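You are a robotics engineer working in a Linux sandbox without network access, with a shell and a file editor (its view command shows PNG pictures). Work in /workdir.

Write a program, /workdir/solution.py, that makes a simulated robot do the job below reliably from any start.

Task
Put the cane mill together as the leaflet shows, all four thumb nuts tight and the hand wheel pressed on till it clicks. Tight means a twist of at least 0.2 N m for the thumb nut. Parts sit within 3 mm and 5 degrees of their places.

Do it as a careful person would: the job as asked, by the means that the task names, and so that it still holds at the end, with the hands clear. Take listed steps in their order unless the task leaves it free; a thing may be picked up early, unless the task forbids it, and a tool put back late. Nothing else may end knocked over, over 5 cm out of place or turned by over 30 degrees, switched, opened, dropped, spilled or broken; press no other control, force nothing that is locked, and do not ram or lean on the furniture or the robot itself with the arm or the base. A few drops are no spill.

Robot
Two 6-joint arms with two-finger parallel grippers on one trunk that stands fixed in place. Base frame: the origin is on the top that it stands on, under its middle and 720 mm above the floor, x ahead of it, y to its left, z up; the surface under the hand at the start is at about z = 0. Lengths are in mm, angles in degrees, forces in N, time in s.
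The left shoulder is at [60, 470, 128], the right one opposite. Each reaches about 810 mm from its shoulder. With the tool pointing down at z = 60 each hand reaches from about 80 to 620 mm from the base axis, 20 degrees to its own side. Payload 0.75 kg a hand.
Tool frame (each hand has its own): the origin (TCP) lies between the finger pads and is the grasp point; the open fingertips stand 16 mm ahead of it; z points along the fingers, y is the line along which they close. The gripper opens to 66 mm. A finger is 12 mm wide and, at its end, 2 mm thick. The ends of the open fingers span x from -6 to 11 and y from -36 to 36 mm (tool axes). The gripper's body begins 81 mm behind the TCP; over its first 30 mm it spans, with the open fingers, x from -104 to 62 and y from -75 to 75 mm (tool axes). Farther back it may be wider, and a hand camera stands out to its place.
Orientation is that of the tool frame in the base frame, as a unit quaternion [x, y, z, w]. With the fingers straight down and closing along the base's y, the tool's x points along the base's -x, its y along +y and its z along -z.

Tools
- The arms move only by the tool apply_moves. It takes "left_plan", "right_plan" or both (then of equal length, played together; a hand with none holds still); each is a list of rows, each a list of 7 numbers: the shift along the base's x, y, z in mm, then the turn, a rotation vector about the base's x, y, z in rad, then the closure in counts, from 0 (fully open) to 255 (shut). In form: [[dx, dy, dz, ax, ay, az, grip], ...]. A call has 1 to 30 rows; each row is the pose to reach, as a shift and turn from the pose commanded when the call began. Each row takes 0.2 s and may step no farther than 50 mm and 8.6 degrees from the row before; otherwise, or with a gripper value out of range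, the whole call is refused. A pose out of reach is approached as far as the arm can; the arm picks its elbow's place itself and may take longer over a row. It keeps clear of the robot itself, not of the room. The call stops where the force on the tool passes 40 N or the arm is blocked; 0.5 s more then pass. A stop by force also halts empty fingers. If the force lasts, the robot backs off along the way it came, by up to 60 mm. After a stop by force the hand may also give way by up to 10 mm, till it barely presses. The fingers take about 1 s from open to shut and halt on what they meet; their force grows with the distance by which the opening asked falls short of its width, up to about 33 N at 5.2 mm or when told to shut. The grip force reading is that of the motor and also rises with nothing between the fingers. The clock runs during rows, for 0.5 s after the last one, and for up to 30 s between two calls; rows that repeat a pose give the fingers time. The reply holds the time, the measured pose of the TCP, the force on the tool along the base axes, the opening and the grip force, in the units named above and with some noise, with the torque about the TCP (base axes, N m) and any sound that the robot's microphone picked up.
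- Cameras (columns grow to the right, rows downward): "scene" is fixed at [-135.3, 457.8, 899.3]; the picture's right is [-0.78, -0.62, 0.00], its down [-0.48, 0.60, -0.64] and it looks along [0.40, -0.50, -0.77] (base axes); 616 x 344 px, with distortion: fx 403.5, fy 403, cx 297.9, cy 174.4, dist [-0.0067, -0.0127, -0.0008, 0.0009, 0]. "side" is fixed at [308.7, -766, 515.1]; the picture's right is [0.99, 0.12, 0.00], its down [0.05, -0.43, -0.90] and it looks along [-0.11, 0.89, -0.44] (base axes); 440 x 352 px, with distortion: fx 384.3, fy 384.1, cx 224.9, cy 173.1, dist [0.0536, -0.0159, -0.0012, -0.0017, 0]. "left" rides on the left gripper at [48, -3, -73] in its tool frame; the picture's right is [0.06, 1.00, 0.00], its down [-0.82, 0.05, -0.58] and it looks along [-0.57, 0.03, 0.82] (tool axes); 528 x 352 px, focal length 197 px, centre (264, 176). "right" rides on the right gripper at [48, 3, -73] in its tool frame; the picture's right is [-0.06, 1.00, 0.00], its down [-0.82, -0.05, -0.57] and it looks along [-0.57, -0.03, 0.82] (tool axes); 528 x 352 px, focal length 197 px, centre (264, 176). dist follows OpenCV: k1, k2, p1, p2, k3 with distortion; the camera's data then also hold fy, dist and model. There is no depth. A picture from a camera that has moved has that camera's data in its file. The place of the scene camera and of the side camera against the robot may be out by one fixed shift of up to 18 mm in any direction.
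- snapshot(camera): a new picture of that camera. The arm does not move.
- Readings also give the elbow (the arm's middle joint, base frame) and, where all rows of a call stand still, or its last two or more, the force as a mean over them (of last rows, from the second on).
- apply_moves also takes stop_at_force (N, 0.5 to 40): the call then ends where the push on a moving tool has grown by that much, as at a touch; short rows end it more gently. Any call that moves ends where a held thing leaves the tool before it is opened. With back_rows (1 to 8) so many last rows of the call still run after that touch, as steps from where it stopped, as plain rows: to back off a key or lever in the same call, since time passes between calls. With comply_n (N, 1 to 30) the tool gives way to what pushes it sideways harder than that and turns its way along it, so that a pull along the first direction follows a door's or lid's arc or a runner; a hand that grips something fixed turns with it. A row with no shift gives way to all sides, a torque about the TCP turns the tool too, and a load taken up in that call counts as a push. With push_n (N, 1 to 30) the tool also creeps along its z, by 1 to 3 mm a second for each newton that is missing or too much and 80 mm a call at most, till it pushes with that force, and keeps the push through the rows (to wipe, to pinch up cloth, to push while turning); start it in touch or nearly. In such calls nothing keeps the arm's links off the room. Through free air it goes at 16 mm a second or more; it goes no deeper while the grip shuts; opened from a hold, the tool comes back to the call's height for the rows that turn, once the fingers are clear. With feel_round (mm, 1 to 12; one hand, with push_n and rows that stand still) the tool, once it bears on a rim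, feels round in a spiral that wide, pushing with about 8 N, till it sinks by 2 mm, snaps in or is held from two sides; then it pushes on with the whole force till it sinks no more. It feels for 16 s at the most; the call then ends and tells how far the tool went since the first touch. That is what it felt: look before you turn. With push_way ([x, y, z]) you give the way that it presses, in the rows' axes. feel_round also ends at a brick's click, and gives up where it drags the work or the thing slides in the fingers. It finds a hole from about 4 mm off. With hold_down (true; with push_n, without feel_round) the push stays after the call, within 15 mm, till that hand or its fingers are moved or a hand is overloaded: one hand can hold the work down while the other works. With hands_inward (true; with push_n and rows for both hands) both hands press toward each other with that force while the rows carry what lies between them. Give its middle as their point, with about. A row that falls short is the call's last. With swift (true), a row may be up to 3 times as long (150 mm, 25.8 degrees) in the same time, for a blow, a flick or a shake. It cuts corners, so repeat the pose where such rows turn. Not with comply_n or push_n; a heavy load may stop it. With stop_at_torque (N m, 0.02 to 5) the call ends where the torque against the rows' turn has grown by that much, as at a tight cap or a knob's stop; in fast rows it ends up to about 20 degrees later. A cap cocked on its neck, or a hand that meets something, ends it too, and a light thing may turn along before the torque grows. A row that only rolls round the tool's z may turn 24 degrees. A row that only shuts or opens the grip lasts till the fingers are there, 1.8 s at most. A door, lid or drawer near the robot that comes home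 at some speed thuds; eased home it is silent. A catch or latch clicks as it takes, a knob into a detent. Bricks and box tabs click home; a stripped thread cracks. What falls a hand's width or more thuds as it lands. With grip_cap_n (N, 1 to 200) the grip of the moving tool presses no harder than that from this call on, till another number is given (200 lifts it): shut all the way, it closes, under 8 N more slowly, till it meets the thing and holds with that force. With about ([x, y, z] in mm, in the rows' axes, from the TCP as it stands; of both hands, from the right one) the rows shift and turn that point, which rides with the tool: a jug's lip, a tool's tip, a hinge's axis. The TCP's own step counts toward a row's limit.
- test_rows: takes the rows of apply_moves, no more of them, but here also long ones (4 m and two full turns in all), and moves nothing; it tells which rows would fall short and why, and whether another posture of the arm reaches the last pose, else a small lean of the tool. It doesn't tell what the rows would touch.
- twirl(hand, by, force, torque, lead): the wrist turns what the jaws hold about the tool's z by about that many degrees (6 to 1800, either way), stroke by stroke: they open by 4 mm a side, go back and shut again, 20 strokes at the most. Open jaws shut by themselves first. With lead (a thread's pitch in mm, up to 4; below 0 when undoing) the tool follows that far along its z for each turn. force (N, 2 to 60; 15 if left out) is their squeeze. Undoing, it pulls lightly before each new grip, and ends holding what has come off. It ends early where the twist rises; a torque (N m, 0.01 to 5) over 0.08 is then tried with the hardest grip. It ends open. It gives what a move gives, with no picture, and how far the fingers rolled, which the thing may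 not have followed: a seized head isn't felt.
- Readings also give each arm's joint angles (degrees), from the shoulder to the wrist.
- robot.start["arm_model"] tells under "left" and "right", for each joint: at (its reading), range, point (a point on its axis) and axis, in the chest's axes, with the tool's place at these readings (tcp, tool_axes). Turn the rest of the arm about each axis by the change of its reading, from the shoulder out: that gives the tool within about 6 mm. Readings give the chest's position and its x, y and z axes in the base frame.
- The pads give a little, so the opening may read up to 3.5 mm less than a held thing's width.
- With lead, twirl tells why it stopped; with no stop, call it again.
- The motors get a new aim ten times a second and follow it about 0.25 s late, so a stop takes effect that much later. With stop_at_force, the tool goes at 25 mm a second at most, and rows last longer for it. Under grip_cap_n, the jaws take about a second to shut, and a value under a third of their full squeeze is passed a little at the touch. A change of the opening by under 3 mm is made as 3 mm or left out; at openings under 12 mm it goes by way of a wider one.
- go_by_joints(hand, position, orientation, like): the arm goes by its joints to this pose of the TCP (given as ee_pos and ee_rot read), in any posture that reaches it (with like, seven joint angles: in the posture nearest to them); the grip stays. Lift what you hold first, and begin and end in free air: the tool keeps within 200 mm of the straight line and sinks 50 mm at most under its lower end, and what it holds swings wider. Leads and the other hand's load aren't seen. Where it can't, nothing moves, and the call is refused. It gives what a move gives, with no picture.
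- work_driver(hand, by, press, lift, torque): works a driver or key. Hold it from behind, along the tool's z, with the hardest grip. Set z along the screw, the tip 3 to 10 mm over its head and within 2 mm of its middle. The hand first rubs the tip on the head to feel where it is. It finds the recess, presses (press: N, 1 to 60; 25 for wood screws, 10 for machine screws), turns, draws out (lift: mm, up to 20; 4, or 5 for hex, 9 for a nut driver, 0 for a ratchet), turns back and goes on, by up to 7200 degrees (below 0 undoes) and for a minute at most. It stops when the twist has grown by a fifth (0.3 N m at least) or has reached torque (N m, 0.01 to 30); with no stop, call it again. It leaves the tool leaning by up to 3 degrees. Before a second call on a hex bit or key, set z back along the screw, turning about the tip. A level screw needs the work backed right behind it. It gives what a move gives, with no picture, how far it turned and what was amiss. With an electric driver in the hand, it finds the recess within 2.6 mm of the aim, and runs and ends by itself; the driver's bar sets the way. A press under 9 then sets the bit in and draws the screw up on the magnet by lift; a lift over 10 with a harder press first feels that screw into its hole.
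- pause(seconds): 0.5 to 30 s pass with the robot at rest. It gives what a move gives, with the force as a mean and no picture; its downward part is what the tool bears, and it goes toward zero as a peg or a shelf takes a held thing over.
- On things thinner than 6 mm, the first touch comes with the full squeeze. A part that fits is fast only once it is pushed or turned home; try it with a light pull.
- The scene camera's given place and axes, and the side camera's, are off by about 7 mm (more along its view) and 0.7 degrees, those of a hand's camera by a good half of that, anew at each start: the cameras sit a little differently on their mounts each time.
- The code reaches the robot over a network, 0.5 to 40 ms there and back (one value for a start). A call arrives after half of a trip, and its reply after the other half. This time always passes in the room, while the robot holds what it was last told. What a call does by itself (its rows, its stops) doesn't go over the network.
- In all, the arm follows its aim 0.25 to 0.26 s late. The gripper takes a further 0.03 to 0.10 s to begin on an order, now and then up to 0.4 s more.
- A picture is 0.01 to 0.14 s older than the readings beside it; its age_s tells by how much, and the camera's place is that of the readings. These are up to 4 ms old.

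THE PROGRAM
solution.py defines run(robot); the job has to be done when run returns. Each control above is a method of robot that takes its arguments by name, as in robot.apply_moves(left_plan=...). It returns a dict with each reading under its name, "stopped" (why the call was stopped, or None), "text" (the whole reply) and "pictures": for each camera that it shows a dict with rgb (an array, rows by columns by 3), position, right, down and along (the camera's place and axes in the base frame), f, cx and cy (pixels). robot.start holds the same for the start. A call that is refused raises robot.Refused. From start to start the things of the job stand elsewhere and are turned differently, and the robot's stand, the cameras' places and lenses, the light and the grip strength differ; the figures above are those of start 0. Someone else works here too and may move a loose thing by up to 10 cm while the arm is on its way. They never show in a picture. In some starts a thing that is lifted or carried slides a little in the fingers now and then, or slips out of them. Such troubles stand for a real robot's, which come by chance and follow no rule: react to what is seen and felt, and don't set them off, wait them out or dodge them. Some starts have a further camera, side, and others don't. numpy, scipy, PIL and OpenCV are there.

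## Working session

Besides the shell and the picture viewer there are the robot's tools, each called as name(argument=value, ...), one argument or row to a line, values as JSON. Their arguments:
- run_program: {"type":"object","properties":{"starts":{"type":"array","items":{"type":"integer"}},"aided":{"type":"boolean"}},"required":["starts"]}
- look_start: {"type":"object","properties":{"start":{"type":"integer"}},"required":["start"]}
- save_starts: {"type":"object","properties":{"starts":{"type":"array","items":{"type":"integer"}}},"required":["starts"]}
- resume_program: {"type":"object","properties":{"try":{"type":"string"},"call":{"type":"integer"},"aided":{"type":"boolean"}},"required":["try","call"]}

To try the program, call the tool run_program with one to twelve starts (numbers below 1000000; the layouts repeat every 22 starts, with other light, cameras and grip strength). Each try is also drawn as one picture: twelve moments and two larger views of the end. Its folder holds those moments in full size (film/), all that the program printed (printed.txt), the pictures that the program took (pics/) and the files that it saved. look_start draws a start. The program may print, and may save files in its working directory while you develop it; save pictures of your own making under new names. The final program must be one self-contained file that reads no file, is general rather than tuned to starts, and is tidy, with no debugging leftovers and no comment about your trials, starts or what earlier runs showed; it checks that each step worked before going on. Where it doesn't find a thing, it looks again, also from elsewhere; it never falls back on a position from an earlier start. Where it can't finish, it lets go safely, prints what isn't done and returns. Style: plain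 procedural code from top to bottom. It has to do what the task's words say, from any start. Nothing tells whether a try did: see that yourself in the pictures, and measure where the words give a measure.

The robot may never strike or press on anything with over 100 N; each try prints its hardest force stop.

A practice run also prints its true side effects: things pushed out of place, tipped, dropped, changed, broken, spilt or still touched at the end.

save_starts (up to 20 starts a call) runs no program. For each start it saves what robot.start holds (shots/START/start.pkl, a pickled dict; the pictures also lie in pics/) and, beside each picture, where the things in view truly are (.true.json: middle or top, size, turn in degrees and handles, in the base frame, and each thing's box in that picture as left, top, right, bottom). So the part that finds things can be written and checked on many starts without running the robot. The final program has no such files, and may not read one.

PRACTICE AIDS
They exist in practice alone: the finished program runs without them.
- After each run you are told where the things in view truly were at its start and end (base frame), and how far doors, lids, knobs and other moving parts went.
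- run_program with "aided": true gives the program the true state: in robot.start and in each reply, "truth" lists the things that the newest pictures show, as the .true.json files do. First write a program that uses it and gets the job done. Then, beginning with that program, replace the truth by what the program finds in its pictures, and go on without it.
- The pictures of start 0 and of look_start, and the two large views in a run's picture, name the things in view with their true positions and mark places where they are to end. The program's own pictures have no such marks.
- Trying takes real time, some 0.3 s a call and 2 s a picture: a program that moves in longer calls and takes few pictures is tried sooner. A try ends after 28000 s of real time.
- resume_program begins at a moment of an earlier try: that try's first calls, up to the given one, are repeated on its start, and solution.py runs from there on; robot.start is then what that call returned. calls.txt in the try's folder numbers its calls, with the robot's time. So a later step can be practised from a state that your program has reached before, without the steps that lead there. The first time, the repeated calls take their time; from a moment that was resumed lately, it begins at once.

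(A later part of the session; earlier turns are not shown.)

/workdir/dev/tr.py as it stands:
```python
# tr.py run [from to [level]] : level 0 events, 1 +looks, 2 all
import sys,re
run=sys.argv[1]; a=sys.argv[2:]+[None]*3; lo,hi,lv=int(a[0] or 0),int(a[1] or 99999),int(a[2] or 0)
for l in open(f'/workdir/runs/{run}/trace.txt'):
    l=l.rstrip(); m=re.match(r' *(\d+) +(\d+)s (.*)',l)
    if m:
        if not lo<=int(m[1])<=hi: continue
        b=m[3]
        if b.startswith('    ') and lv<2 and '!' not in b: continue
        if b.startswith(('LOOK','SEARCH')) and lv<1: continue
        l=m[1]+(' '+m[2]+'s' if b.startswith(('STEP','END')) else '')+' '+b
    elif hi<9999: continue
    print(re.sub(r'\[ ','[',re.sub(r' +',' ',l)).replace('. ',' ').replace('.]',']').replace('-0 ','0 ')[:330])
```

```bash
cd /workdir && cat src/g_move.py src/h_plan.py
```

```text
# ---------------------------------------------------------------- moving

FOREARM_SHAPE = make_shape([rod(34, -FOREARM, 20)])
TABLE = make_shape([box((-200, 800), 800, -8, 0)])
TRUNK = make_shape([rod(52, 0, 62), rod(36, 62, 100), prism(circle(28, 100), circle(28, 500, -150))])
LEAFLET = make_shape([box((378, 600), (-260, 300), 0, 205),
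                      prism(oblong((382, 600), (-225, 265), 200), oblong((478, 600), (-225, 265), 470))])
CRADLE = make_shape([box(23, 20, 0, 12)])


def arm_bodies(arm, joints, opening):
    """The gripper and the forearm as (shape, pose) pairs."""
    tool, points, axes = true_chain(arm, joints)
    forearm = pose(points[3], np.column_stack([np.cross(axes[4], axes[3]), axes[4], axes[3]]))
    return [(gripper_shape(round(opening)), tool), (FOREARM_SHAPE, forearm)]


def held_by(arm):
    return [thing for thing in world.things if thing.parent is arm]


def free_arms():
    return [arm for arm in world.arms.values() if not held_by(arm)]


def obstacles(arm=None, but=None):
    """What stands in the way, as (shape, pose) pairs; for an arm, the other arm too."""
    bodies = [(shape, np.eye(4)) for shape in (TABLE, TRUNK, LEAFLET)] + world.fixtures
    bodies += [(thing.shape, where(thing)) for thing in world.things if thing is not but and not is_arm(thing.parent)]
    for other in world.arms.values():
        if arm is not None and other is not arm:
            bodies += arm_bodies(other, joints_now(other), other.opening)
    return bodies


def rooms(bodies, others, enough):
    """The free distance from the bodies to each of the others, up to enough."""
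    out = np.full(len(others), float(enough))
    middles = np.array([place(at, shape.middle) for shape, at in others])
    radii = np.array([shape.radius for shape, _ in others])
    for shape, at in bodies:
        within = place(inverse(at), middles)
        outside = np.linalg.norm(within - np.clip(within, shape.low, shape.high), axis=1)
        for index in np.flatnonzero(outside < radii + enough):
            out[index] = room_between((shape, at), others[index], out[index])
    return out


def call(name, **arguments):
    """Calls a control of the robot. A stop that wasn't asked for is a trouble."""
    reply = getattr(world.robot, name)(**arguments)
    take_readings(reply)
    world.heard += reply["text"].partition("heard:")[2].partition("\n")[0]
    moved = [arm for hand, arm in world.arms.items() if hand + "_plan" in arguments or hand == arguments.get("hand")]
    stopped = reply["stopped"] or ("a pose is out of reach" if "out of reach" in reply["text"] else "")
    for arm in moved:
        if stopped or name == "go_by_joints":
            arm.aimed, arm.lead = arm.reading[:3, :3], np.zeros(6)
        for thing in held_by(arm):
            if arm.grip == 255 and ("left the tool" in stopped or arm.opening < 0.3 * thing.grip.width):
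                attach(thing, None, spread(10, 10))
                thing.lost = True
                need(False, f"the {thing.kind} slipped out of the fingers")
    need(not stopped or "asked" in stopped, stopped)
    return reply


def friction_play(arm):
    """How far each joint's aim has to lead before the joint follows."""
    reach = np.linalg.norm((arm.reading[:3, 3] - SHOULDER[arm.hand])[:2])
    return np.radians([0.3, reach / 600, 0.2 + reach / 1200, 0.05, 0.17, 0.25])


def follow(arm, path, lead=1.0, **options):
    """Plays joint angles from the present ones on, leading the friction by that share of it."""
    play, before, leads = lead * friction_play(arm), joints_now(arm), [arm.lead]
    for change in np.diff(path, axis=0):
        leads.append(np.clip(leads[-1] + 10 * change, -play, play))
    aim = pose(chain(arm.hand, path[0] + arm.lead)[0][:3, 3], arm.aimed)
    sag = joints_for(arm.hand, aim) - path[0] - arm.lead
    aims = [aim] + [chain(arm.hand, joints)[0] for joints in np.clip(path + sag + leads, -JOINT_LIMITS, JOINT_LIMITS)[1:]]
    for first in range(0, len(aims) - 1, 30):
        rows = [[*gap(aims[first], later), arm.grip] for later in aims[first + 1:first + 31]]
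        if call("apply_moves", **{arm.hand + "_plan": rows}, **options)["stopped"]:
            return
        arm.aimed = aims[first + len(rows)][:3, :3]
    moved = joints_now(arm) - before
    arm.lead = np.clip(leads[-1] + (3 * moved if "push_n" in options else path[-1] - path[0] - moved), -play, play)


def aim_afresh(arm):
    """Commands the present pose outright, so that the rows that follow start from a known one."""
    call("go_by_joints", hand=arm.hand, position=arm.reading[:3, 3].tolist(), like=world.reply[arm.hand + "_joint angles"],
         orientation=Rotation.from_matrix(arm.reading[:3, :3]).as_quat().tolist())


def roll(arm, degrees, advance=0.0, pace=20.0, **options):
    """Turns the last joint alone, pace degrees a row, and advances along its axis. Tells whether it went all the way."""
    axis, count = arm.aimed[:, 2], 1 + int(abs(degrees) / pace)
    rows = [[*(share * advance * axis), *(share * np.radians(degrees) * axis), arm.grip]
            for share in np.arange(1, count + 1) / count]
    stopped = call("apply_moves", **{arm.hand + "_plan": rows}, **options)["stopped"]
    if not stopped:
        arm.aimed = turn(np.radians(degrees) * axis) @ arm.aimed
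        arm.lead[5] = np.sign(degrees) * friction_play(arm)[5]
    return not stopped


def glide(arm, goal, pace=12.0, dwell=0, **options):
    """Moves the tool straight to a pose, pace mm a row, and dwells there for so many rows."""
    start = where(arm)
    mm, degrees = apart(start, goal)
    shares = np.r_[np.linspace(0, 1, 2 + int(max(mm / pace, degrees / 4))), np.ones(dwell)]
    follow(arm, joints_at(arm, [nudge(start, share * gap(start, goal)) for share in shares]), **options)


def home_in(arm, goal, mm, degrees=1.5, tries=8, point=(0, 0, 0)):
    """Repeats what is left of the way, as the soft joints stop short, until a point of the tool is there."""
    for _ in range(tries):
        off = np.linalg.norm(place(where(arm), point) - place(goal, point))
        if off < mm and apart(where(arm), goal)[1] < degrees:
            return True
        glide(arm, goal)
        need(np.linalg.norm(force_on(arm)) < 26, "the hand meets something")
    return False


def as_read(arm, way):
    """A true direction at the tool, as the arm's readings have it."""
    return unit(chain(arm.hand, joints_at(arm, pose(20 * way) @ where(arm)))[0][:3, 3] - arm.reading[:3, 3])


def press(arm, goal, way, force, dwell=0):
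    """Glides to the goal while pushing that way with that force."""
    glide(arm, goal, dwell=dwell, push_n=force, push_way=as_read(arm, way).tolist())


def force_on(arm):
    return np.array(world.reply[arm.hand + "_wrist_force"])


def bear(*pushes):
    """For each (arm, force) pair, shifts the arm's aim a little, so that it pushes more nearly with that force."""
    call("apply_moves", **{arm.hand + "_plan": [[*(0.3 * (force + force_on(arm))), 0, 0, 0, arm.grip]]
                           for arm, force in pushes})


def retreat(arm, away):
    """Backs the tool off in a straight line, with care at first, and no farther than it reaches."""
    start, length = where(arm), np.linalg.norm(away)
    for mm in [mm for mm in (7, 18, 45, 80, 120, 160) if mm < length] + [length]:
        goal = pose(mm * unit(away)) @ start
        if joints_at(arm, goal)[2] > np.radians(25):
            glide(arm, goal)


def set_opening(arm, opening):
    arm.grip = 255 if opening == 0 else int(np.clip((66 - opening) / 0.257, 0, 255))
    follow(arm, np.array([joints_now(arm)] * 2), lead=0.2)


def joint_path(arm, corners):
    """Joint angles along straight runs between the corners, eased at both ends, one for each row."""
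    fine = np.vstack([np.linspace(a, b, 12)[:-1] for a, b in zip(corners, corners[1:])] + corners[-1:])
    tools = [chain(arm.hand, joints)[0] for joints in fine]
    rows = np.cumsum([0] + [np.max(np.array(apart(a, b)) / [28, 6.5]) + 1e-6 for a, b in zip(tools, tools[1:])])
    shares = np.linspace(0, 1, int(1.25 * rows[-1]) + 3)
    marks = rows[-1] * (shares - 0.2 * np.sin(2 * np.pi * shares) / (2 * np.pi))
    return np.column_stack([np.interp(marks, rows, angles) for angles in fine.T])


def detours(hand, start, end):
    """Lists of corners from start to end: straight for the tool, for the joints, with the arm raised, then at random."""
    raised, begun = np.radians([0, -1, 0, 0, 1, 0]), start + 0.04 * (end - start)
    tool, goal = chain(hand, start)[0], chain(hand, end)[0]
    straight = joints_for(hand, np.array([nudge(tool, share * gap(tool, goal)) for share in np.linspace(0, 1, 11)]))
    if abs(np.diff(straight, axis=0)).max() < 0.45:
        yield list(straight)
    yield [start, end]
    for first, last in sorted(itertools.product((0, 8, 16, 28), repeat=2), key=sum)[1:]:
        yield [start, begun + first * raised, end + last * raised, end]
    for _ in range(400):
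        scatter = np.radians(world.chance.normal(0, [8, 12, 12, 5, 12, 30], (2, 6)))
        yield [start, begun + 12 * raised + scatter[0], end + 12 * raised + scatter[1], end]


def travel(arm, goal, margin=22.0):
    """Takes the tool, and what it holds, to a pose along a path with room around it."""
    others, loads = obstacles(arm), held_by(arm)

    def room(joints):
        bodies = arm_bodies(arm, joints, arm.opening)
        tool = bodies[0][1]
        off_shoulder = min(np.linalg.norm((tool[:3, 3] - SHOULDER[arm.hand])[:2]) - 165, margin)
        return np.r_[rooms(bodies + [(load.shape, tool @ load.local) for load in loads], others, margin), off_shoulder]

    start, end = joints_now(arm), joints_at(arm, goal)
    needed = np.minimum(room(start), room(end)) - 3
    for corners in detours(arm.hand, start, end):
        if any(np.isinf(strain(arm.hand, corner)) for corner in corners[1:-1]):
            continue
        path = joint_path(arm, corners)
        order = world.chance.permutation(2 * len(path) - 1)
        if all((room((path[index // 2] + path[(index + 1) // 2]) / 2) >= needed).all() for index in order):
            return follow(arm, path)
    raise RuntimeError(f"the {arm.hand} hand finds no free path")


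def rest_pose(arm):
    return shift(210, SIDE[arm.hand] * 380, 230) @ DOWN


def park(arm):
    if apart(where(arm), rest_pose(arm))[0] > 40:
        travel(arm, rest_pose(arm))


def use(arm):
    """Gets the other arm out of the way."""
    for other in world.arms.values():
        if other is not arm:
            park(other)
# ---------------------------------------------------------------- choosing grips

ABOVE = 50.0


def grips_at(points, facings, leans, width, pinch=PINCH):
    """Tool poses in a part's axes that pinch it at the points; the first point and no lean cost least."""
    return [SimpleNamespace(at=pose(point) @ facing @ spin(Y, lean) @ inverse(pose(pinch)), width=width,
                            opening=width + 20, skew=np.eye(4),
                            cost=min(lean / 22, 2, key=abs) ** 2 + np.linalg.norm(np.subtract(point, points[0])) / 25)
            for point, facing, lean in itertools.product(points, facings, leans)]


def skewed(grips, sides=(0, -1, 1)):
    """The grips, also begun wide open and to one side, or tipped sideways; the shutting fingers right the part."""
    return [SimpleNamespace(at=grip.at, width=grip.width, opening=66 if side else grip.opening,
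                            cost=grip.cost + 5 * abs(side) + 7 * abs(tip),
                            skew=pose(PINCH) @ spin(X, 10 * tip) @ pose(side * (27 - grip.width / 2) * Y - PINCH))
            for grip, side, tip in itertools.product(grips, sides, (0, -1, 1))]


def from_above(every, first=0):
    return [spin(Z, yaw) @ DOWN for yaw in range(first, 360, every)]


def along_bar(z, farthest=20):
    return [(x, 0, z) for x in sorted(range(-farthest, farthest + 1, 10), key=abs)]


def across_bar(height):
    """Grips on a bar's top and bottom faces, between its notch and its holes."""
    points = [(x, y, height / 2) for x in (15, -15) for y in (3.5, -3.5)]
    return grips_at(points, [spin(X, 90), spin(X, -90)], ALL_ROUND, height)


def round_roller(leans):
    facings = [spin(Z, yaw) @ spin(Y, 90) @ spin(Z, flip) for yaw in range(0, 360, 9) for flip in (0, 180)]
    return grips_at([(0, 0, z) for z in (5, -3, 12, -11)], facings, leans, 37.8, PINCH + 1.5 * Z)


LEANS, STEEP_LEANS, ALL_ROUND = range(-32, 33, 8), range(-56, 57, 8), range(-176, 180, 8)
GRIPS = {
    "pan": [grip for x, y in itertools.product((-57.3, 57.3), (0, -9, 9))
            for grip in grips_at([(x, y, 17.5)], from_above(180, 90), (-5, 0, 5), 1.5)],
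    "short roller": round_roller((-20, -10, -5, 0, 5, 10, 20)),
    "block": grips_at(along_bar(31), from_above(180), LEANS, 16),
    "saddle": grips_at(along_bar(16), from_above(180), LEANS, 16),
    "cover": grips_at([(0, 0, 12.5)], from_above(30), LEANS, 16.7),
    "nut": grips_at([(0, 0, 10.5)], from_above(20), LEANS, 25.7),
    "wheel": grips_at([(0, 0, 19)], from_above(18), (0,), 27.8),
}
# Grips that only serve to get a part out of a tight spot, or to right it.
SPARE_GRIPS = {
    "pan": skewed([grip for x, y in itertools.product((0, -20, 20, -40, 40), (-28.7, 28.7))
                   for grip in grips_at([(x, y, 17.5)], from_above(180), range(-45, 46, 15), 1.5)] + GRIPS["pan"], (0,)),
    "short roller": round_roller((-54, -42, -30, 30, 42, 54)),
    "block": grips_at(along_bar(31, 30) + along_bar(11, 30), from_above(180), ALL_ROUND, 16) + across_bar(42.3),
    "saddle": skewed(grips_at(along_bar(16, 30), from_above(180), STEEP_LEANS, 16))
    + grips_at(along_bar(10, 30), from_above(180), ALL_ROUND, 16) + across_bar(24),
    "cover": skewed(grips_at([(0, 0, 12.5)], from_above(30), STEEP_LEANS, 16.7)),
    "nut": skewed(grips_at([(0, 0, 13)], from_above(12), STEEP_LEANS, 25.7))
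    + grips_at([(0, 0, 9)], from_above(12), ALL_ROUND, 25.7, PINCH + 2.5 * Z),
    "wheel": grips_at([(0, 0, 19)], from_above(18), STEEP_LEANS, 27.8),
}
GRIPS["long roller"], SPARE_GRIPS["long roller"] = GRIPS["short roller"], SPARE_GRIPS["short roller"]
# The ways in which a part that has fallen over can be stood on the way to righting it.
ON_END = {kind: turned([0], (90, -90), range(0, 360, 30)) for kind in ("block", "saddle")}
ON_END["nut"] = [way @ spin(Z, angle) for way in turned([90], [0], range(0, 360, 30)) for angle in range(0, 360, 36)]


def strain_along(arm, tools, away):
    """The strain of reaching each of the tool poses from that far away."""
    tilt = np.degrees(np.arccos(np.clip(-tools[..., 2, 2], -1, 1))) if away[2] > 1 else 0
    return sum(strain(arm.hand, joints_at(arm, at)) for at in (tools, pose(away) @ tools)) / 2 + (tilt / 30) ** 2


def clearances(arm, tool, away, opening, others):
    """How close the arm comes to each of the others on that way to a pose, up to 12 mm."""
    free = np.full(len(others), 12.0)
    for share in (0, 0.2, 0.5, 1):
        if free.min() > -2:
            bodies = arm_bodies(arm, joints_at(arm, pose(share * away) @ tool), opening)
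            free = np.minimum(free, rooms(bodies, others, 12))
    return free


def crowding(arm, tool, away, opening, others):
    """A cost for small clearances; infinite if the arm would touch."""
    free = clearances(arm, tool, away, opening, others)
    return np.inf if free.min() < 1 else ((12 - free) ** 2).sum() / 30


def lifting_costs(starts, grips):
    """The cost of each hand, grip and start, before obstacles are counted."""
    tools = np.array(starts) @ np.array([grip.at @ grip.skew for grip in grips])[:, None]
    return np.array([strain_along(arm, tools, ABOVE * Z) + [[grip.cost] for grip in grips] for arm in world.arms.values()])


def placing_costs(goals, grips, away):
    """The same for each hand, grip and goal."""
    tools = np.array(goals) @ np.array([grip.at for grip in grips])[:, None]
    return np.array([strain_along(arm, tools, away) for arm in world.arms.values()])


def cheapest(costs):
    """The indices of the finite costs, the lowest first."""
    return zip(*np.unravel_index(np.argsort(costs, axis=None)[:np.isfinite(costs).sum()], costs.shape))


def plan_carry(thing, start, goals, grips, away):
    """The best hand, grip and goal for taking the thing from start to a goal, or None."""
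    costs, others = lifting_costs([start], grips) + placing_costs(goals, grips, away), obstacles(but=thing)
    best, lifting = None, {}
    for count, (hand, which, goal) in enumerate(cheapest(costs)):
        arm, grip, cost = world.arms[HANDS[hand]], grips[which], costs[hand, which, goal]
        if count > (150 if best else 1500) or best and cost >= best.cost - 0.3:
            break
        if (hand, which) not in lifting:
            lifting[hand, which] = crowding(arm, start @ grip.at @ grip.skew, ABOVE * Z, grip.opening,
                                            others + [(thing.shape, start)])
        cost += lifting[hand, which]
        if cost < (best.cost if best else np.inf):
            cost += crowding(arm, goals[goal] @ grip.at, away, grip.width + 6, others)
        if cost < (best.cost if best else np.inf):
            best = SimpleNamespace(arm=arm, grip=grip, goal=goals[goal], cost=cost)
    return best


def with_room(grips, costs, crowded):
    """The cheapest few of the grips that aren't too crowded."""
    found = {}
    for hand, which, spot in itertools.islice(cheapest(costs), 6000):
        if len(found) < 120 and which not in found and np.isfinite(crowded(world.arms[HANDS[hand]], grips[which], spot)):
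            found[which] = grips[which]
    return list(found.values())


def downward(grips, *pose_lists):
    """The grips in which the fingers point fairly well down at some pose of each list."""
    ups = [np.array(poses)[:, 2, :3] for poses in pose_lists]
    return [grip for grip in grips if all((up @ grip.at[:3, 2]).min() < -0.5 for up in ups)]


def free_spots(thing, ways, most):
    """Poses on the board, turned in one of these ways, that have room around them."""
    board, others, ways = where(world.board), obstacles(but=thing), [on_floor(thing.shape, way) for way in ways]
    spots = [board @ shift(x, y, 0) for x in range(-90, 91, 20) for y in range(-240, 241, 20) if abs(y) > 100 or x < -30]
    spots = world.chance.permutation([spot @ way for spot in spots for way in ways])
    return list(itertools.islice((spot for spot in spots
                                  if rooms([(thing.shape, shift(0, 0, 8) @ spot)], others, 7.5).min() > 7), most))


def plan_stopover(thing, spots, goals, grips, away):
    """A plan for putting the thing down at a spot from which one of the grips can take it to a goal, or None."""
    start, others, everything = where(thing), obstacles(but=thing), obstacles()
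    firsts = spots and downward(GRIPS[thing.kind] + SPARE_GRIPS[thing.kind], [start], spots)
    firsts = firsts and with_room(firsts, lifting_costs([start], firsts), lambda arm, grip, _: crowding(
        arm, start @ grip.at @ grip.skew, ABOVE * Z, grip.opening, everything))
    seconds = firsts and with_room(grips, placing_costs(goals, grips, away), lambda arm, grip, goal: crowding(
        arm, goals[goal] @ grip.at, away, grip.width + 6, others))
    if not seconds:
        return None
    costs = ((lifting_costs([start], firsts) + placing_costs(spots, firsts, ABOVE * Z)).min(axis=(0, 1))
             + (lifting_costs(spots, seconds) + placing_costs(goals, seconds, away).min(axis=2, keepdims=True)).min(axis=(0, 1))
             + [apart(spot, start)[0] / 400 for spot in spots])
    best = None
    for count, (index,) in enumerate(cheapest(costs)):
        if best and (count > 25 or costs[index] >= best.cost - 1):
            break
        first = plan_carry(thing, start, [spots[index]], firsts, ABOVE * Z)
        second = first and plan_carry(thing, spots[index], goals, seconds, away)
        if second and (best is None or first.cost + second.cost < best.cost):
            best, first.cost = first, first.cost + second.cost
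    return best


def plan_shifting(thing, goals, away):
    """A plan for putting the thing down upright at a better spot; failing that, on end, to be righted from there."""
    spots = free_spots(thing, [spin(Z, yaw) @ LAID[thing.kind][0] for yaw in range(0, 360, 45)], 500)
    plan = plan_stopover(thing, spots, goals, GRIPS[thing.kind], away)
    if plan is None and spots and thing.kind in ON_END:
        grips = downward(SPARE_GRIPS[thing.kind], ON_END[thing.kind], spots)
        plan = plan_stopover(thing, free_spots(thing, ON_END[thing.kind], 500), spots[:60], grips, ABOVE * Z)
    return plan
```

```bash
cd /workdir && cat src/j_task.py src/l_run.py
```

```text
# ---------------------------------------------------------------- taking and leaving things

def confirm(arm, thing):
    """Looks, and makes sure that the thing is about where it should be. One that is held or fitted may be hidden."""
    look(arm, thing)
    if not thing.seen and (thing.seen is False or thing.parent is None):
        thing.lost = thing.parent is None
        raise RuntimeError(f"the {thing.kind} isn't seen where it should be")


def grasp(thing, plan, approach=ABOVE, way=Z):
    """Comes from that far along that way, looking as it goes, and shuts the fingers on the thing.

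    A grip that fails costs more from then on.
    """
    arm, grip = plan.arm, plan.grip

    def over(height):
        return pose(height * way) @ where(thing) @ grip.at @ grip.skew

    grip.cost += 2
    use(arm)
    set_opening(arm, grip.opening)
    travel(arm, over(approach))
    if thing.parent is None:
        loosen(thing, resting_doubt(thing.kind, 3, 3))
    confirm(arm, thing)
    for height in np.arange(22, approach - 10, 25)[::-1]:
        home_in(arm, over(height), 3, tries=4)
    confirm(arm, thing)
    need(clearances(arm, over(0), 22 * way, arm.opening - 4, obstacles(but=thing)).min() > 0,
         f"there is no room for the fingers round the {thing.kind}")
    home_in(arm, over(8), 2.5, tries=4, point=PINCH)
    home_in(arm, over(0), 1.8, point=PINCH)
    set_opening(arm, 0)
    need(max(grip.width - 4, 0.6) < arm.opening < grip.width + 3, f"the fingers missed the {thing.kind}")
    thing.grip, grip.cost = grip, grip.cost - 2
    attach(thing, arm, spread(1.5, 2.5))


def pick_up(thing, plan, home):
    """Lifts the thing; home is where it goes if it has to be put down."""
    thing.home = home
    grasp(thing, plan)
    glide(plan.arm, shift(0, 0, ABOVE) @ where(plan.arm))
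    confirm(plan.arm, thing)


def let_go(thing, parent, at, doubt, away):
    """Opens the fingers and backs off; the thing should then have about that pose on that parent."""
    arm = thing.parent
    set_opening(arm, arm.opening + 12)
    attach(thing, parent, doubt)
    thing.local = at
    retreat(arm, away)
    look(arm, thing)


def set_down(thing, goal):
    arm = thing.parent

    def over(height):
        return shift(0, 0, height) @ goal @ inverse(thing.local)

    travel(arm, over(ABOVE))
    look(arm)
    for height, mm in ((20, 3), (8, 2.5), (0, 2)):
        home_in(arm, over(height), mm, tries=4, point=thing.local[:3, 3])
    let_go(thing, None, settled(thing.kind, where(thing)), resting_doubt(thing.kind, 4, 4), ABOVE * Z)


# ---------------------------------------------------------------- putting parts in their seats
# A seat is a pose in the frame's axes. A part goes in against the direction out, over the last
# entry mm; one that is let go drop mm short slides home by itself.

def make_step(name, kind, seat, entry, drop=0.0, gate=None, out=Z):
    turns = range(0, 360, 18) if kind in ROUND else (0, 180)
    return SimpleNamespace(name=name, kind=kind, seats=[seat @ spin(Z, angle) for angle in turns], seat=seat,
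                           entry=entry, drop=drop, gate=gate, out=out, thing=None)


THREAD_TOP, COVER_TOP, PITCH = 155.0, 144.2, 1.25
PAN = make_step("juice pan", "pan", shift(0, 0, BASE_TOP), 143, gate=63)
SHORT_ROLLER = make_step("short roller", "short roller", shift(0, 0, CHEEK_TOP) @ spin(X, -90), 108, gate=28)
BLOCKS = [make_step(hand + " block", "block", shift(0, 40 * SIDE[hand], CHEEK_TOP), 87, 4) for hand in HANDS[::-1]]
LONG_ROLLER = make_step("long roller", "long roller", shift(0, 0, 117) @ spin(X, -90), 66, gate=28)
SADDLES = [make_step(hand + " saddle", "saddle", shift(0, 40 * SIDE[hand], 117), 45, 10) for hand in HANDS]
COVER = make_step("cover", "cover", shift(0, 0, 141), 21)
NUTS = [make_step(f"thumb nut {1 + index}", "nut", shift(*STUDS[stud], THREAD_TOP), STUD_TOP - THREAD_TOP)
        for index, stud in enumerate((0, 3, 1, 2))]
WHEEL = make_step("hand wheel", "wheel", shift(0, -59.8, 117) @ spin(X, 90), 20, out=-Y)


def on_frame(thing):
    return inverse(where(world.frame)) @ where(thing)


def misfit(step):
    """How far out of its seat the part still is, how far beside it, and by how many degrees it is turned."""
    off = gap(step.seat, on_frame(step.thing))
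    if step.kind in ROUND:
        off[3:] = np.arccos(np.clip(step.seat[:3, 2] @ on_frame(step.thing)[:3, 2], -1, 1)) * X
    height = off[:3] @ step.out
    return height, np.linalg.norm(off[:3] - height * step.out), np.degrees(np.linalg.norm(off[3:]))


def way_out(step):
    return where(world.frame)[:3, :3] @ step.out


def tool_for(step, height, aside=np.zeros(3)):
    """The tool's pose that holds the part so far out of its seat."""
    return where(world.frame) @ pose(height * step.out + aside) @ step.seat @ inverse(step.thing.local)


def fetch(step):
    """Picks the part up in a grip that lets it go to its seat; where there is none, by way of another spot."""
    if step.thing and step.thing.parent and step.thing.grip is step.grip:
        return
    frame, step.grip = where(world.frame), None
    goals = [frame @ pose(step.drop * step.out) @ seat for seat in step.seats]
    away = (step.entry + 15 - step.drop) * way_out(step)
    loose = [thing for thing in world.things if thing.kind == step.kind and not thing.parent]
    step.thing = thing = step.thing or min(loose, key=lambda thing: apart(where(thing), goals[0])[0])
    for _ in range(4):
        if thing.parent:
            set_down(thing, thing.home)
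        plan = plan_carry(thing, where(thing), goals, GRIPS[step.kind], away)
        if plan:
            step.arm, step.grip, step.seat = plan.arm, plan.grip, pose(-step.drop * step.out) @ inverse(frame) @ plan.goal
            return pick_up(thing, plan, where(thing))
        stopover = plan_shifting(thing, goals, away)
        need(stopover, f"no hand can take the {step.kind}")
        pick_up(thing, stopover, stopover.goal)
    raise RuntimeError(f"no hand can bring the {step.kind} to its seat")


def feel_in(step, depth):
    """Presses the part on lightly until it is that near its seat, trying round about where it sticks."""
    before, stuck = np.inf, 0
    for _ in range(22):
        height = misfit(step)[0]
        if height < depth:
            return True
        stuck, before = (stuck + 1 if height > before - 0.7 else 0), height
        aside = min(stuck // 3, 2) * spin(step.out, 137 * stuck)[:3, 0]
        press(step.thing.parent, tool_for(step, max(height - (1 if stuck else 3), depth - 1), aside), -way_out(step), 5)
    return False


def enter(step):
    """Brings the part before its seat. One with holes is then felt onto its studs or its shaft."""
    thing, arm = step.thing, step.thing.parent
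    travel(arm, tool_for(step, step.entry + 16))
    loosen(world.frame, resting_doubt("frame", 1, 0.5))
    confirm(arm, thing)
    fitted = [other for other in world.things if other.parent is world.frame]
    world.frame.lost = world.frame.seen is False and not any(other.seen for other in fitted)
    need(not world.frame.lost, "the frame isn't where it was")
    away = (step.entry - step.drop) * way_out(step)
    if clearances(arm, tool_for(step, step.drop), away, arm.opening, obstacles(but=thing)).min() < -1.5:
        set_down(thing, thing.home)
        raise RuntimeError(f"the {step.kind} has slid too far in the fingers")
    home_in(arm, tool_for(step, step.entry + 8), 2.5, tries=5, point=thing.local[:3, 3])
    look(arm)
    if not step.gate:
        depth = step.entry - (10 if step is WHEEL else 4.5)
        feel_in(step, depth)
        look(arm)
        need(misfit(step)[0] < depth + 1.5 and misfit(step)[1] < 5.5, f"the {step.kind} doesn't go on")


def descend(step, height):
    """Takes the part down to that height over its seat, in short stretches, feeling its way past each snag."""
    for _ in range(12):
        left = misfit(step)[0] - height
        if left < 2:
            return
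        stretch = min(left, 30, 0.6 * left + 1 if left < 20 else left - 6)
        glide(step.thing.parent, tool_for(step, height + left - stretch), stop_at_force=16)
        still = misfit(step)[0] - height
        if still > max(left - 0.6 * stretch, 3) and not feel_in(step, height + max(still - 3, 2.5)):
            return


def lower(step):
    """Takes the part down to its seat. One that goes between the cheeks is lined up again just above them."""
    arm = step.thing.parent
    if step.gate and misfit(step)[0] > step.gate:
        descend(step, step.gate)
        look(arm)
        home_in(arm, tool_for(step, step.gate), 1.8, tries=6, point=step.thing.local[:3, 3])
    for _ in range(2):
        if misfit(step)[0] > step.drop + 2:
            descend(step, step.drop)
            look(arm)
    for _ in range(6 if "roller" in step.kind else 0):
        if misfit(step)[1] > 1.2:
            glide(arm, tool_for(step, 0.5))
    need(misfit(step)[0] < step.drop + 3.5 and misfit(step)[1] < 5, f"the {step.kind} doesn't go down")


def sits(step):
    height, beside, degrees = misfit(step)
    return abs(height) < 3.5 and beside < (2.4 if "roller" in step.kind else 3.5) and degrees < 7


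def fit(step):
    """Puts a part into its seat from above, or mends how it sits there."""
    if step.thing and step.thing.parent is world.frame:
        grasp(step.thing, step, max(step.entry + 15, ABOVE))
    else:
        fetch(step)
        enter(step)
    if step.kind != "nut":
        lower(step)
    doubt = spread([0.6, 2.0 if step.gate else 0.6, 1 + step.drop / 5], 1.5)
    let_go(step.thing, world.frame, step.seat, doubt, max(step.entry + 12 - misfit(step)[0], 35) * Z)
    if not step.thing.seen:
        look_over(where(step.thing)[:3, 3], 2, step.thing)
    step.thing.lost = not step.thing.seen
    need(step.thing.seen, f"the {step.kind} isn't seen in its seat")
    need(sits(step), f"the {step.kind} doesn't sit right")


def found_on_way_in(step):
    """Whether a part that went missing near its seat is in it, or caught on its way in."""
    thing = step.thing
    for height, doubt in ((0, 2), (step.entry / 2, step.entry / 3)) if misfit(step)[1] < 30 else ():
        attach(thing, world.frame, spread(1 + doubt * abs(step.out), 2))
        thing.local, thing.lost = pose(height * step.out) @ step.seat, False
        look_over(where(thing)[:3, 3], 3, thing)
        thing.lost = not thing.seen
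        if thing.seen:
            return True
    return False
# ---------------------------------------------------------------- the job

STACK = [PAN, SHORT_ROLLER, *BLOCKS, LONG_ROLLER, *SADDLES, COVER]
JOB = ([(fit, step) for step in STACK] + [(action, step) for step in NUTS for action in (fit, tighten)]
       + [(tighten, step) for step in NUTS] + [(fit_wheel, WHEEL)])


def attempt(action, *arguments, **options):
    """Tells whether the action went through, and prints the trouble if it didn't."""
    try:
        action(*arguments, **options)
        return True
    except (RuntimeError, ValueError, world.robot.Refused) as trouble:
        print("Trouble:", str(trouble).split(";")[0])
        return False


def draw_back(step):
    """Gets the hands clear of the work; a part that isn't fast yet comes along."""
    for arm in world.arms.values():
        if apart(where(arm), rest_pose(arm))[0] > 40:
            aim_afresh(arm)
            if not held_by(arm):
                set_opening(arm, min(arm.opening + 12, 66))
                if rooms([(gripper_shape(round(arm.opening)), where(arm))], obstacles(arm), 16).min() < 15:
                    retreat(arm, -45 * where(arm)[:3, 2] if abs(where(arm)[2, 2]) < 0.4 else 45 * Z)
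            elif misfit(step)[1] < 15 and misfit(step)[0] < step.entry + 10 and not (step is WHEEL and clicked()):
                retreat(arm, (step.entry + 16 - misfit(step)[0]) * way_out(step))


def recover(step):
    """Draws back, and finds what has gone missing."""
    draw_back(step)
    for thing in [thing for thing in world.things if thing.lost]:
        if not (thing is step.thing and found_on_way_in(step)):
            find_again(thing)


def carry_out(action, step):
    return attempt(action, step) or any(attempt(recover, step) and attempt(action, step) for _ in range(7))


def let_go_safely(step):
    """Puts a part that is still held back where it was taken, or else down where it is."""
    attempt(draw_back, step)
    thing = step.thing
    if thing and is_arm(thing.parent) and not (step is WHEEL and clicked()):
        if not attempt(set_down, thing, thing.home) and is_arm(thing.parent):
            attempt(glide, thing.parent, shift(0, 0, -where(thing)[2, 3]) @ where(thing.parent), stop_at_force=12)
    if thing and is_arm(thing.parent):
        attempt(let_go, thing, None, where(thing), spread(5, 5), -45 * where(thing.parent)[:3, 2])


def assemble():
    while JOB and carry_out(*JOB[0]):
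        JOB.pop(0)
    if JOB:
        let_go_safely(JOB[0][1])


def unfold():
    """Takes the hands up and back from wherever they begin, and parks them."""
    for arm in world.arms.values():
        x, y, z = arm.reading[:3, 3]
        glide(arm, pose([min(x, 240), y, max(z, 250)], arm.reading[:3, :3]), 25)
    for arm in world.arms.values():
        park(arm)
        aim_afresh(arm)


def run(robot):
    world.robot, world.reply = robot, robot.start
    for hand in HANDS:
        add_arm(hand, robot.start)
    if any(attempt(unfold) for _ in range(3)) and any(attempt(survey) for _ in range(3)):
        assemble()
    for arm in world.arms.values():
        attempt(park, arm)
    undone = dict.fromkeys(step.name for _, step in JOB)
    print("Not done: " + ", ".join(undone) if undone else "The mill is put together.")
```

View /workdir/runs/045_start49/film.png

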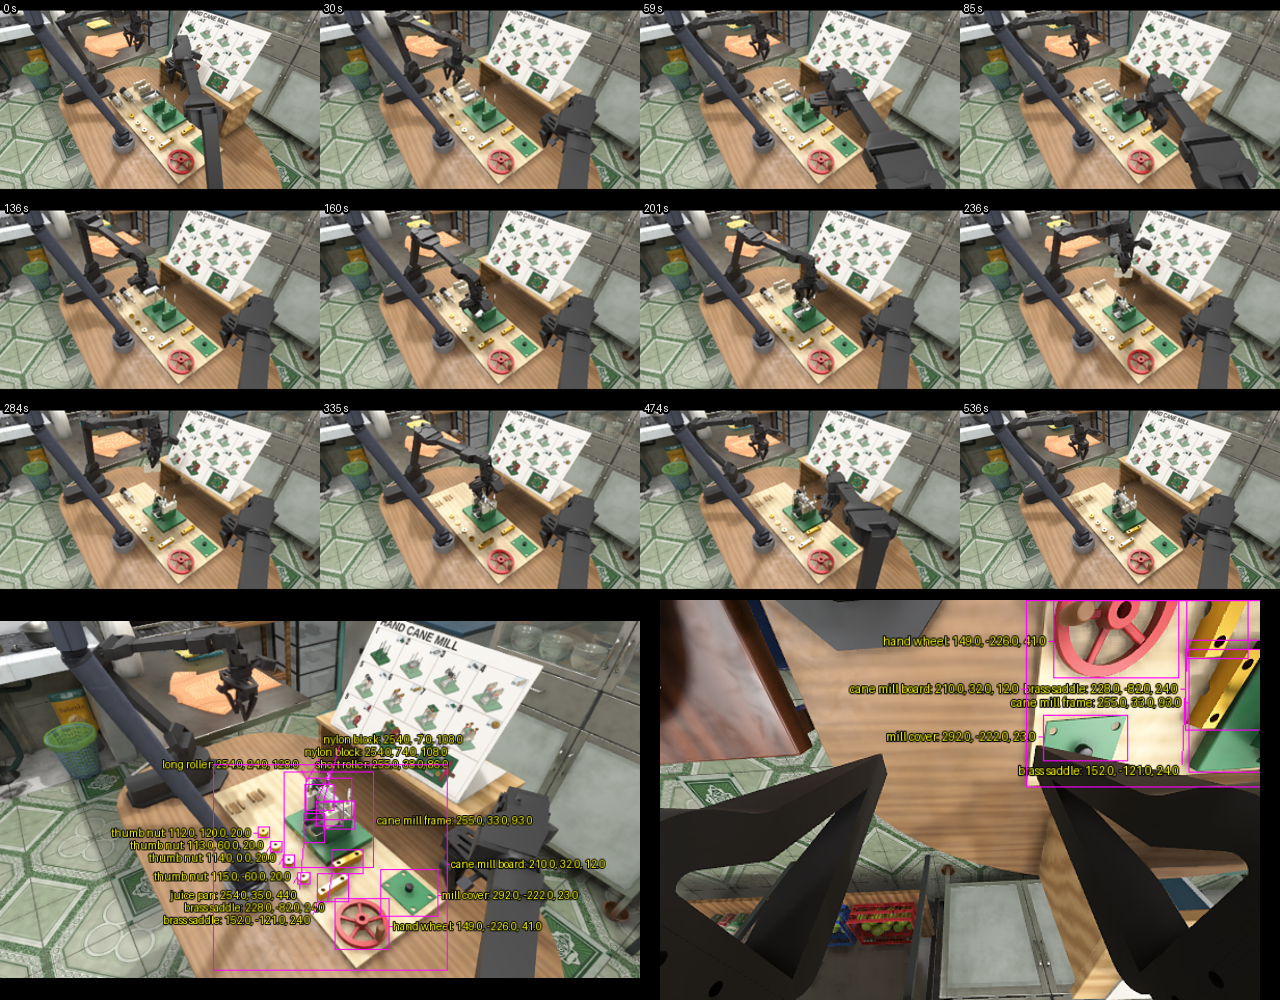

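```bash
cd /workdir && cat dev/t26.py; cat dev/t25.py; ls runs/045_start49 | head -30; python3 dev/tr.py 045_start49 226 256 1 | cut -c1-200
```

```text
# planner on the state at the end of a run
from lib import *
for f in sys.argv[1:]:
    keep,steps,*_=pickle.load(open(sorted(glob.glob(f'/workdir/runs/{f}/cp*.pkl'),key=lambda n:int(n.split('cp')[-1][:-4]))[-1],'rb')); vars(world).update(keep)
    ALL=[PAN,SHORT_ROLLER,*BLOCKS,LONG_ROLLER,*SADDLES,COVER,*NUTS,WHEEL]
    step,thing=next((s,t['thing']) for s,t in zip(ALL,steps) if t['thing'] and t['thing'].parent is None)
    frame=where(world.frame); goals=[frame@pose(step.drop*step.out)@s for s in step.seats]; away=(step.entry+15-step.drop)*way_out(step)
    s=plan_shifting(thing,goals,away); print(f,step.kind,s and (s.cost,s.goal[:3,3]))
    gs=downward(SPARE_GRIPS[thing.kind],[where(thing)]); c=lifting_costs([where(thing)],gs); ob=obstacles(); res=[]
    for h,w,_ in itertools.islice(cheapest(c),700):
        g=gs[w]; fr=clearances(world.arms[HANDS[h]],where(thing)@g.at@g.skew,ABOVE*Z,g.opening,ob); res.append((fr.min(),np.flatnonzero(fr<1).tolist(),((where(thing)@g.at@g.skew)[:3,2]*57).round()))
    names=['table','trunk','leaflet','cr','cr']+[t.kind for t in world.things]
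    for r in sorted(res,key=lambda r:(len(r[1]),-r[0]))[:5]: print('   ',round(r[0],1),[names[i] for i in r[1]],r[2])
# planner on fallen parts
from lib import *
rng=np.random.default_rng(int(sys.argv[1])); K=int(sys.argv[2])
def plan(step,thing):
    frame=where(world.frame); goals=[frame@pose(step.drop*step.out)@s for s in step.seats]; away=(step.entry+15-step.drop)*way_out(step); t0=time.time(); tag=f'{where(thing)[:2,3].round().astype(int)}'
    for _ in range(4):
        p=plan_carry(thing,where(thing),goals,GRIPS[step.kind],away)
        if p: break
        s=plan_shifting(thing,goals,away)
        if not s: break
        tilt=lambda T:np.degrees(np.arccos(-(T@s.grip.at)[2,2]))
        tag+=f"{'E' if abs(s.goal[2,2])<.5 and 'roller' not in step.kind else 'S'}{s.cost:.0f}({tilt(where(thing)):.0f},{tilt(s.goal):.0f})>"; thing.local=s.goal
    return tag+(f'{p.cost:.0f}' if p else 'NONE')+f' {time.time()-t0:.0f}s;'
WAYS={'nut':[(180,0),(90,0),(45,0)],'block':[(90,0),(60,10)],'saddle':[(90,0),(180,0),(40,0)],'wheel':[(6,0)],'cover':[(10,5)],'pan':[(15,0)],'short roller':[(-93,0)],'long roller':[(-93,0)]}
f=sys.argv[3]
vars(world).update(pickle.load(open(sorted(glob.glob(f'/workdir/runs/{f}/cp*.pkl'),key=lambda n:int(n.split('cp')[-1][:-4]))[0],'rb'))[0])
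for t in world.things: t.shape=SHAPES[t.kind]
for step in (PAN,SHORT_ROLLER,*BLOCKS,LONG_ROLLER,*SADDLES,COVER,*NUTS,WHEEL):
    frame=where(world.frame)
    thing=step.thing=min((t for t in world.things if t.kind==step.kind and not t.parent),key=lambda t:apart(where(t),frame@step.seat)[0])
    home=thing.local
    if step in (BLOCKS[0],SADDLES[0],NUTS[1],SHORT_ROLLER,WHEEL,COVER,PAN):
      for r,pi in WAYS[step.kind]:
        out=[]
        for k in range(K):
            for _ in range(500):
                p=home[:3,3]+rng.uniform(0,.7)*(frame[:3,3]-home[:3,3])+rng.normal(0,45,3); p[2]=floor_under(p[None])[0]
                thing.local=pose(p)@on_floor(thing.shape,turned([r],[pi],[rng.uniform(0,360)])[0])
                if rooms([(thing.shape,shift(0,0,4)@thing.local)],obstacles(but=thing),4).min()>=3.5: break
            out.append(plan(step,thing))
        print(step.kind,r,*out,flush=True)
    thing.parent=world.frame; thing.local=step.seat if step.kind!='nut' else shift(*step.seat[:2,3],COVER_TOP)
calls.txt
cp121.pkl
cp157.pkl
cp192.pkl
cp228.pkl
cp267.pkl
cp38.pkl
cp84.pkl
film
film.png
looks.pkl
pics
printed.txt
solution.py
trace.txt
228 LOOK l fr+75 bo+83 sa+61 nu+79 nu+82 lo+61 bl+78 bl+75
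228 LET_GO 8.5s long roller True [-0.5 0.1 117.3] ax[0.2 57.3 0.1] frame [252.5 34 12.3]
228 572s STEP fit left saddle
228 PLAN_SHIFTING 90.1s right cost 9.8 grip 0.1 skew 0,0 z[5.7 -5.5 -56.7] goal [260.2 -126.7 11.9]
233 LOOK r fr+75 bo+82 co+75 sa+83 sa+77 nu+78
237 LOOK r fr+74 co+68 sa+84 sa-11 nu+71
237 TROUBLE the saddle isn't seen where it should be
242 FOUND_ON_WAY_IN 0.0s False [21 -146.6 -0.4] t[-0.1 0 ] y-0.0
245 LOOK r fr+74 bo+83 co+85 nu+83 nu+80 lo-59 bl+79
248 LOOK r fr+79 bo+82 wh+76 co+79 sa+81 nu+82 nu+78 nu+76 bl+70
252 LOOK r bo+85 wh+81 co+78 sa+79
252 SEARCH 6.7s saddle 0.82 [226.6 -80.5 13.5] [0 0 1]
252 FIND_AGAIN 23.8s saddle [226.6 -80.5 12 ] [-26.9 -114.5 -0.2] t[0 -0] y-3.7
252 PLAN_SHIFTING 35.0s None
252 TROUBLE no hand can take the saddle
254 PLAN_SHIFTING 22.2s None
254 TROUBLE no hand can take the saddle
256 PLAN_SHIFTING 19.4s None
256 TROUBLE no hand can take the saddle
```

```bash
cd /workdir/dev && time python3 t26.py 045_start49; cat ../src/d_belief.py
```

```text
045_start49 saddle None
    -0.9 ['frame'] [ 16.  -1. -55.]
    -1.1 ['frame'] [ 23.  -1. -52.]
    -1.2 ['frame'] [ 16.  -1. -55.]
    -1.2 ['frame'] [ 23.  -1. -52.]
    -1.5 ['frame'] [  8.  -0. -56.]
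# ---------------------------------------------------------------- what is known
# Each unknown has six places in the filter's covariance. An arm has four unknowns: the offsets of
# its joints, the set of its base, the seat of its camera, and a slack that fades as it moves.
# A thing has one: its pose on its parent, which is the room (None), the frame or an arm.

world = SimpleNamespace(robot=None, reply=None, arms={}, things=[], frame=None, board=None, views=[], fixtures=[],
                        heard="", covariance=np.zeros((0, 0)), chance=np.random.default_rng(0))
SLACK = spread(0.8, 0.15)
PINCH = np.array([3.3, 0, 10])


def add_unknown(covariance):
    size = len(world.covariance)
    world.covariance = np.pad(world.covariance, (0, 6))
    world.covariance[size:, size:] = covariance
    return slice(size, size + 6)


def forget(slot, covariance):
    world.covariance[slot], world.covariance[:, slot] = 0, 0
    world.covariance[slot, slot] = covariance


def loosen(thing, covariance):
    world.covariance[thing.slot, thing.slot] += covariance


def need(condition, trouble):
    if not condition:
        raise RuntimeError(trouble)


def tool_reading(reply, hand):
    return pose(reply[hand + "_ee_pos"], Rotation.from_quat(reply[hand + "_ee_rot"]).as_matrix())


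def camera_reading(picture):
    u, _, v = np.linalg.svd(np.column_stack([picture["right"], picture["down"], picture["along"]]))
    return pose(picture["position"], u @ v)


def add_arm(hand, start):
    reading = tool_reading(start, hand)
    world.arms[hand] = SimpleNamespace(
        hand=hand, reading=reading, opening=start[hand + "_gripper_width"], grip=0,
        aimed=reading[:3, :3], lead=np.zeros(6),
        offsets=np.zeros(6), offsets_slot=add_unknown(np.diag(np.radians([1.0, 1.5, 2.0, 3.0, 3.0, 3.0]) ** 2)),
        base=pose(SHOULDER[hand]), base_slot=add_unknown(spread(3.0, 0.5)),
        slack=np.zeros(6), slack_slot=add_unknown(SLACK),
        mount=inverse(reading) @ camera_reading(start["pictures"][hand]), mount_slot=add_unknown(spread(4.0, 0.5)))


def add_thing(kind, at, covariance):
    thing = SimpleNamespace(kind=kind, shape=SHAPES[kind], parent=None, local=at, slot=add_unknown(covariance),
                            seen=None, lost=False)
    world.things.append(thing)
    return thing


def known_things():
    """The things that aren't lost, nor on a lost frame."""
    return [thing for thing in world.things if not thing.lost and not getattr(thing.parent, "lost", False)]


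def is_arm(node):
    return hasattr(node, "hand")


def take_readings(reply):
    world.reply = reply
    for hand, arm in world.arms.items():
        reading = tool_reading(reply, hand)
        mm, degrees = apart(arm.reading, reading)
        kept = np.exp(-mm / 150 - degrees / 60)
        arm.reading, arm.opening, arm.slack = reading, reply[hand + "_gripper_width"], arm.slack * kept
        world.covariance[arm.slack_slot] *= kept
        world.covariance[:, arm.slack_slot] *= kept
        world.covariance[arm.slack_slot, arm.slack_slot] += (1 - kept ** 2) * SLACK


def true_chain(arm, joints):
    """As chain, with the arm's errors."""
    footing = arm.base @ pose(-SHOULDER[arm.hand])
    tool, points, axes = chain(arm.hand, joints + arm.offsets)
    return nudge(footing @ tool, arm.slack), place(footing, points), axes @ footing[:3, :3].T


def joints_now(arm):
    return joints_for(arm.hand, arm.reading)


def joints_at(arm, tools):
    """The joint readings at which the tool truly has this pose, or each of these."""
    tools = np.array(tools)
    tools[..., :3, 3] -= arm.slack[:3]
    tools[..., :3, :3] = turn(-arm.slack[3:]) @ tools[..., :3, :3]
    return joints_for(arm.hand, pose(SHOULDER[arm.hand]) @ inverse(arm.base) @ tools) - arm.offsets


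def where(node):
    """The true pose of a thing, or of an arm's tool."""
    if node is None:
        return np.eye(4)
    if is_arm(node):
        return true_chain(node, joints_now(node))[0]
    return where(node.parent) @ node.local


def attach(thing, parent, covariance):
    thing.local, thing.parent = inverse(where(parent)) @ where(thing), parent
    forget(thing.slot, covariance)


def lever(point, pivot, axes=np.eye(3)):
    """Carries a step about the pivot, given in these axes, over to the point."""
    return np.block([[axes, np.cross(axes.T, point - pivot).T], [np.zeros((3, 3)), axes]])


def square_in_grip(thing, mm, degrees):
    """The pads hold a thing square and midway between them; it may slide and turn along them by about so much."""
    ideal = inverse(thing.grip.at)
    free = lever(ideal[:3, 3], PINCH)[:, [0, 2, 3, 4]] * [mm, mm, thing.grip.skew[1, 2], np.radians(degrees)]
    if thing.kind not in ("pan", "block", "saddle"):
        free = np.column_stack([free, np.r_[0, 0, 0, np.radians(degrees) * ideal[:3, 2]]])
    weights = np.array([1, 1, 1, 30, 30, 30])
    step = free @ np.linalg.lstsq(free * weights[:, None], gap(ideal, thing.local) * weights, rcond=None)[0]
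    thing.local = nudge(ideal, step)
    tilt = lever(thing.local[:3, 3], PINCH)
    forget(thing.slot, free @ free.T + tilt @ spread(0.4, [0.3, 0.3, 0.7]) @ tilt.T)


def sway(node, point):
    """The step of a point that rides on the node, for a change in each unknown."""
    if node is None:
        return np.zeros((6, len(world.covariance)))
    if not is_arm(node):
        out = sway(node.parent, point)
        out[:, node.slot] = lever(point, where(node)[:3, 3], where(node.parent)[:3, :3])
        return out
    out = sway(None, point)
    tool, points, axes = true_chain(node, joints_now(node))
    out[:, node.offsets_slot] = np.vstack([np.cross(axes, point - points).T, axes.T])
    out[:, node.base_slot] = lever(point, node.base[:3, 3])
    out[:, node.slack_slot] = lever(point, tool[:3, 3])
    return out


def sway_seen(arm, node):
    """As sway, for the node's origin and as the arm's camera sees it."""
    point, tool = where(node)[:3, 3], where(arm)
    out = sway(node, point) - sway(arm, point)
    out[:, arm.mount_slot] = -lever(point, (tool @ arm.mount)[:3, 3], tool[:3, :3])
    return out


def correct(change):
    for arm in world.arms.values():
        arm.offsets, arm.slack = arm.offsets + change[arm.offsets_slot], arm.slack + change[arm.slack_slot]
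        arm.base, arm.mount = nudge(arm.base, change[arm.base_slot]), nudge(arm.mount, change[arm.mount_slot])
    for thing in world.things:
        thing.local = nudge(thing.local, change[thing.slot])


def fuse(arm, node, match):
    """Takes in that the arm's camera saw the node as the match tells."""
    in_camera, change = inverse(where(arm) @ arm.mount) @ match.unbiased, np.zeros(len(world.covariance))
    for _ in range(3):
        effect = sway_seen(arm, node)
        missed = gap(where(node), where(arm) @ arm.mount @ in_camera) + effect @ change
        linked = world.covariance @ effect.T
        gain = linked @ np.linalg.solve(np.eye(6) + match.weight @ effect @ linked, match.weight)
        correct(gain @ missed - change)
        change = gain @ missed
    world.covariance -= gain @ linked.T
    world.covariance = (world.covariance + world.covariance.T) / 2
real	0m19.849s
user	0m18.268s
sys	0m0.139s
```

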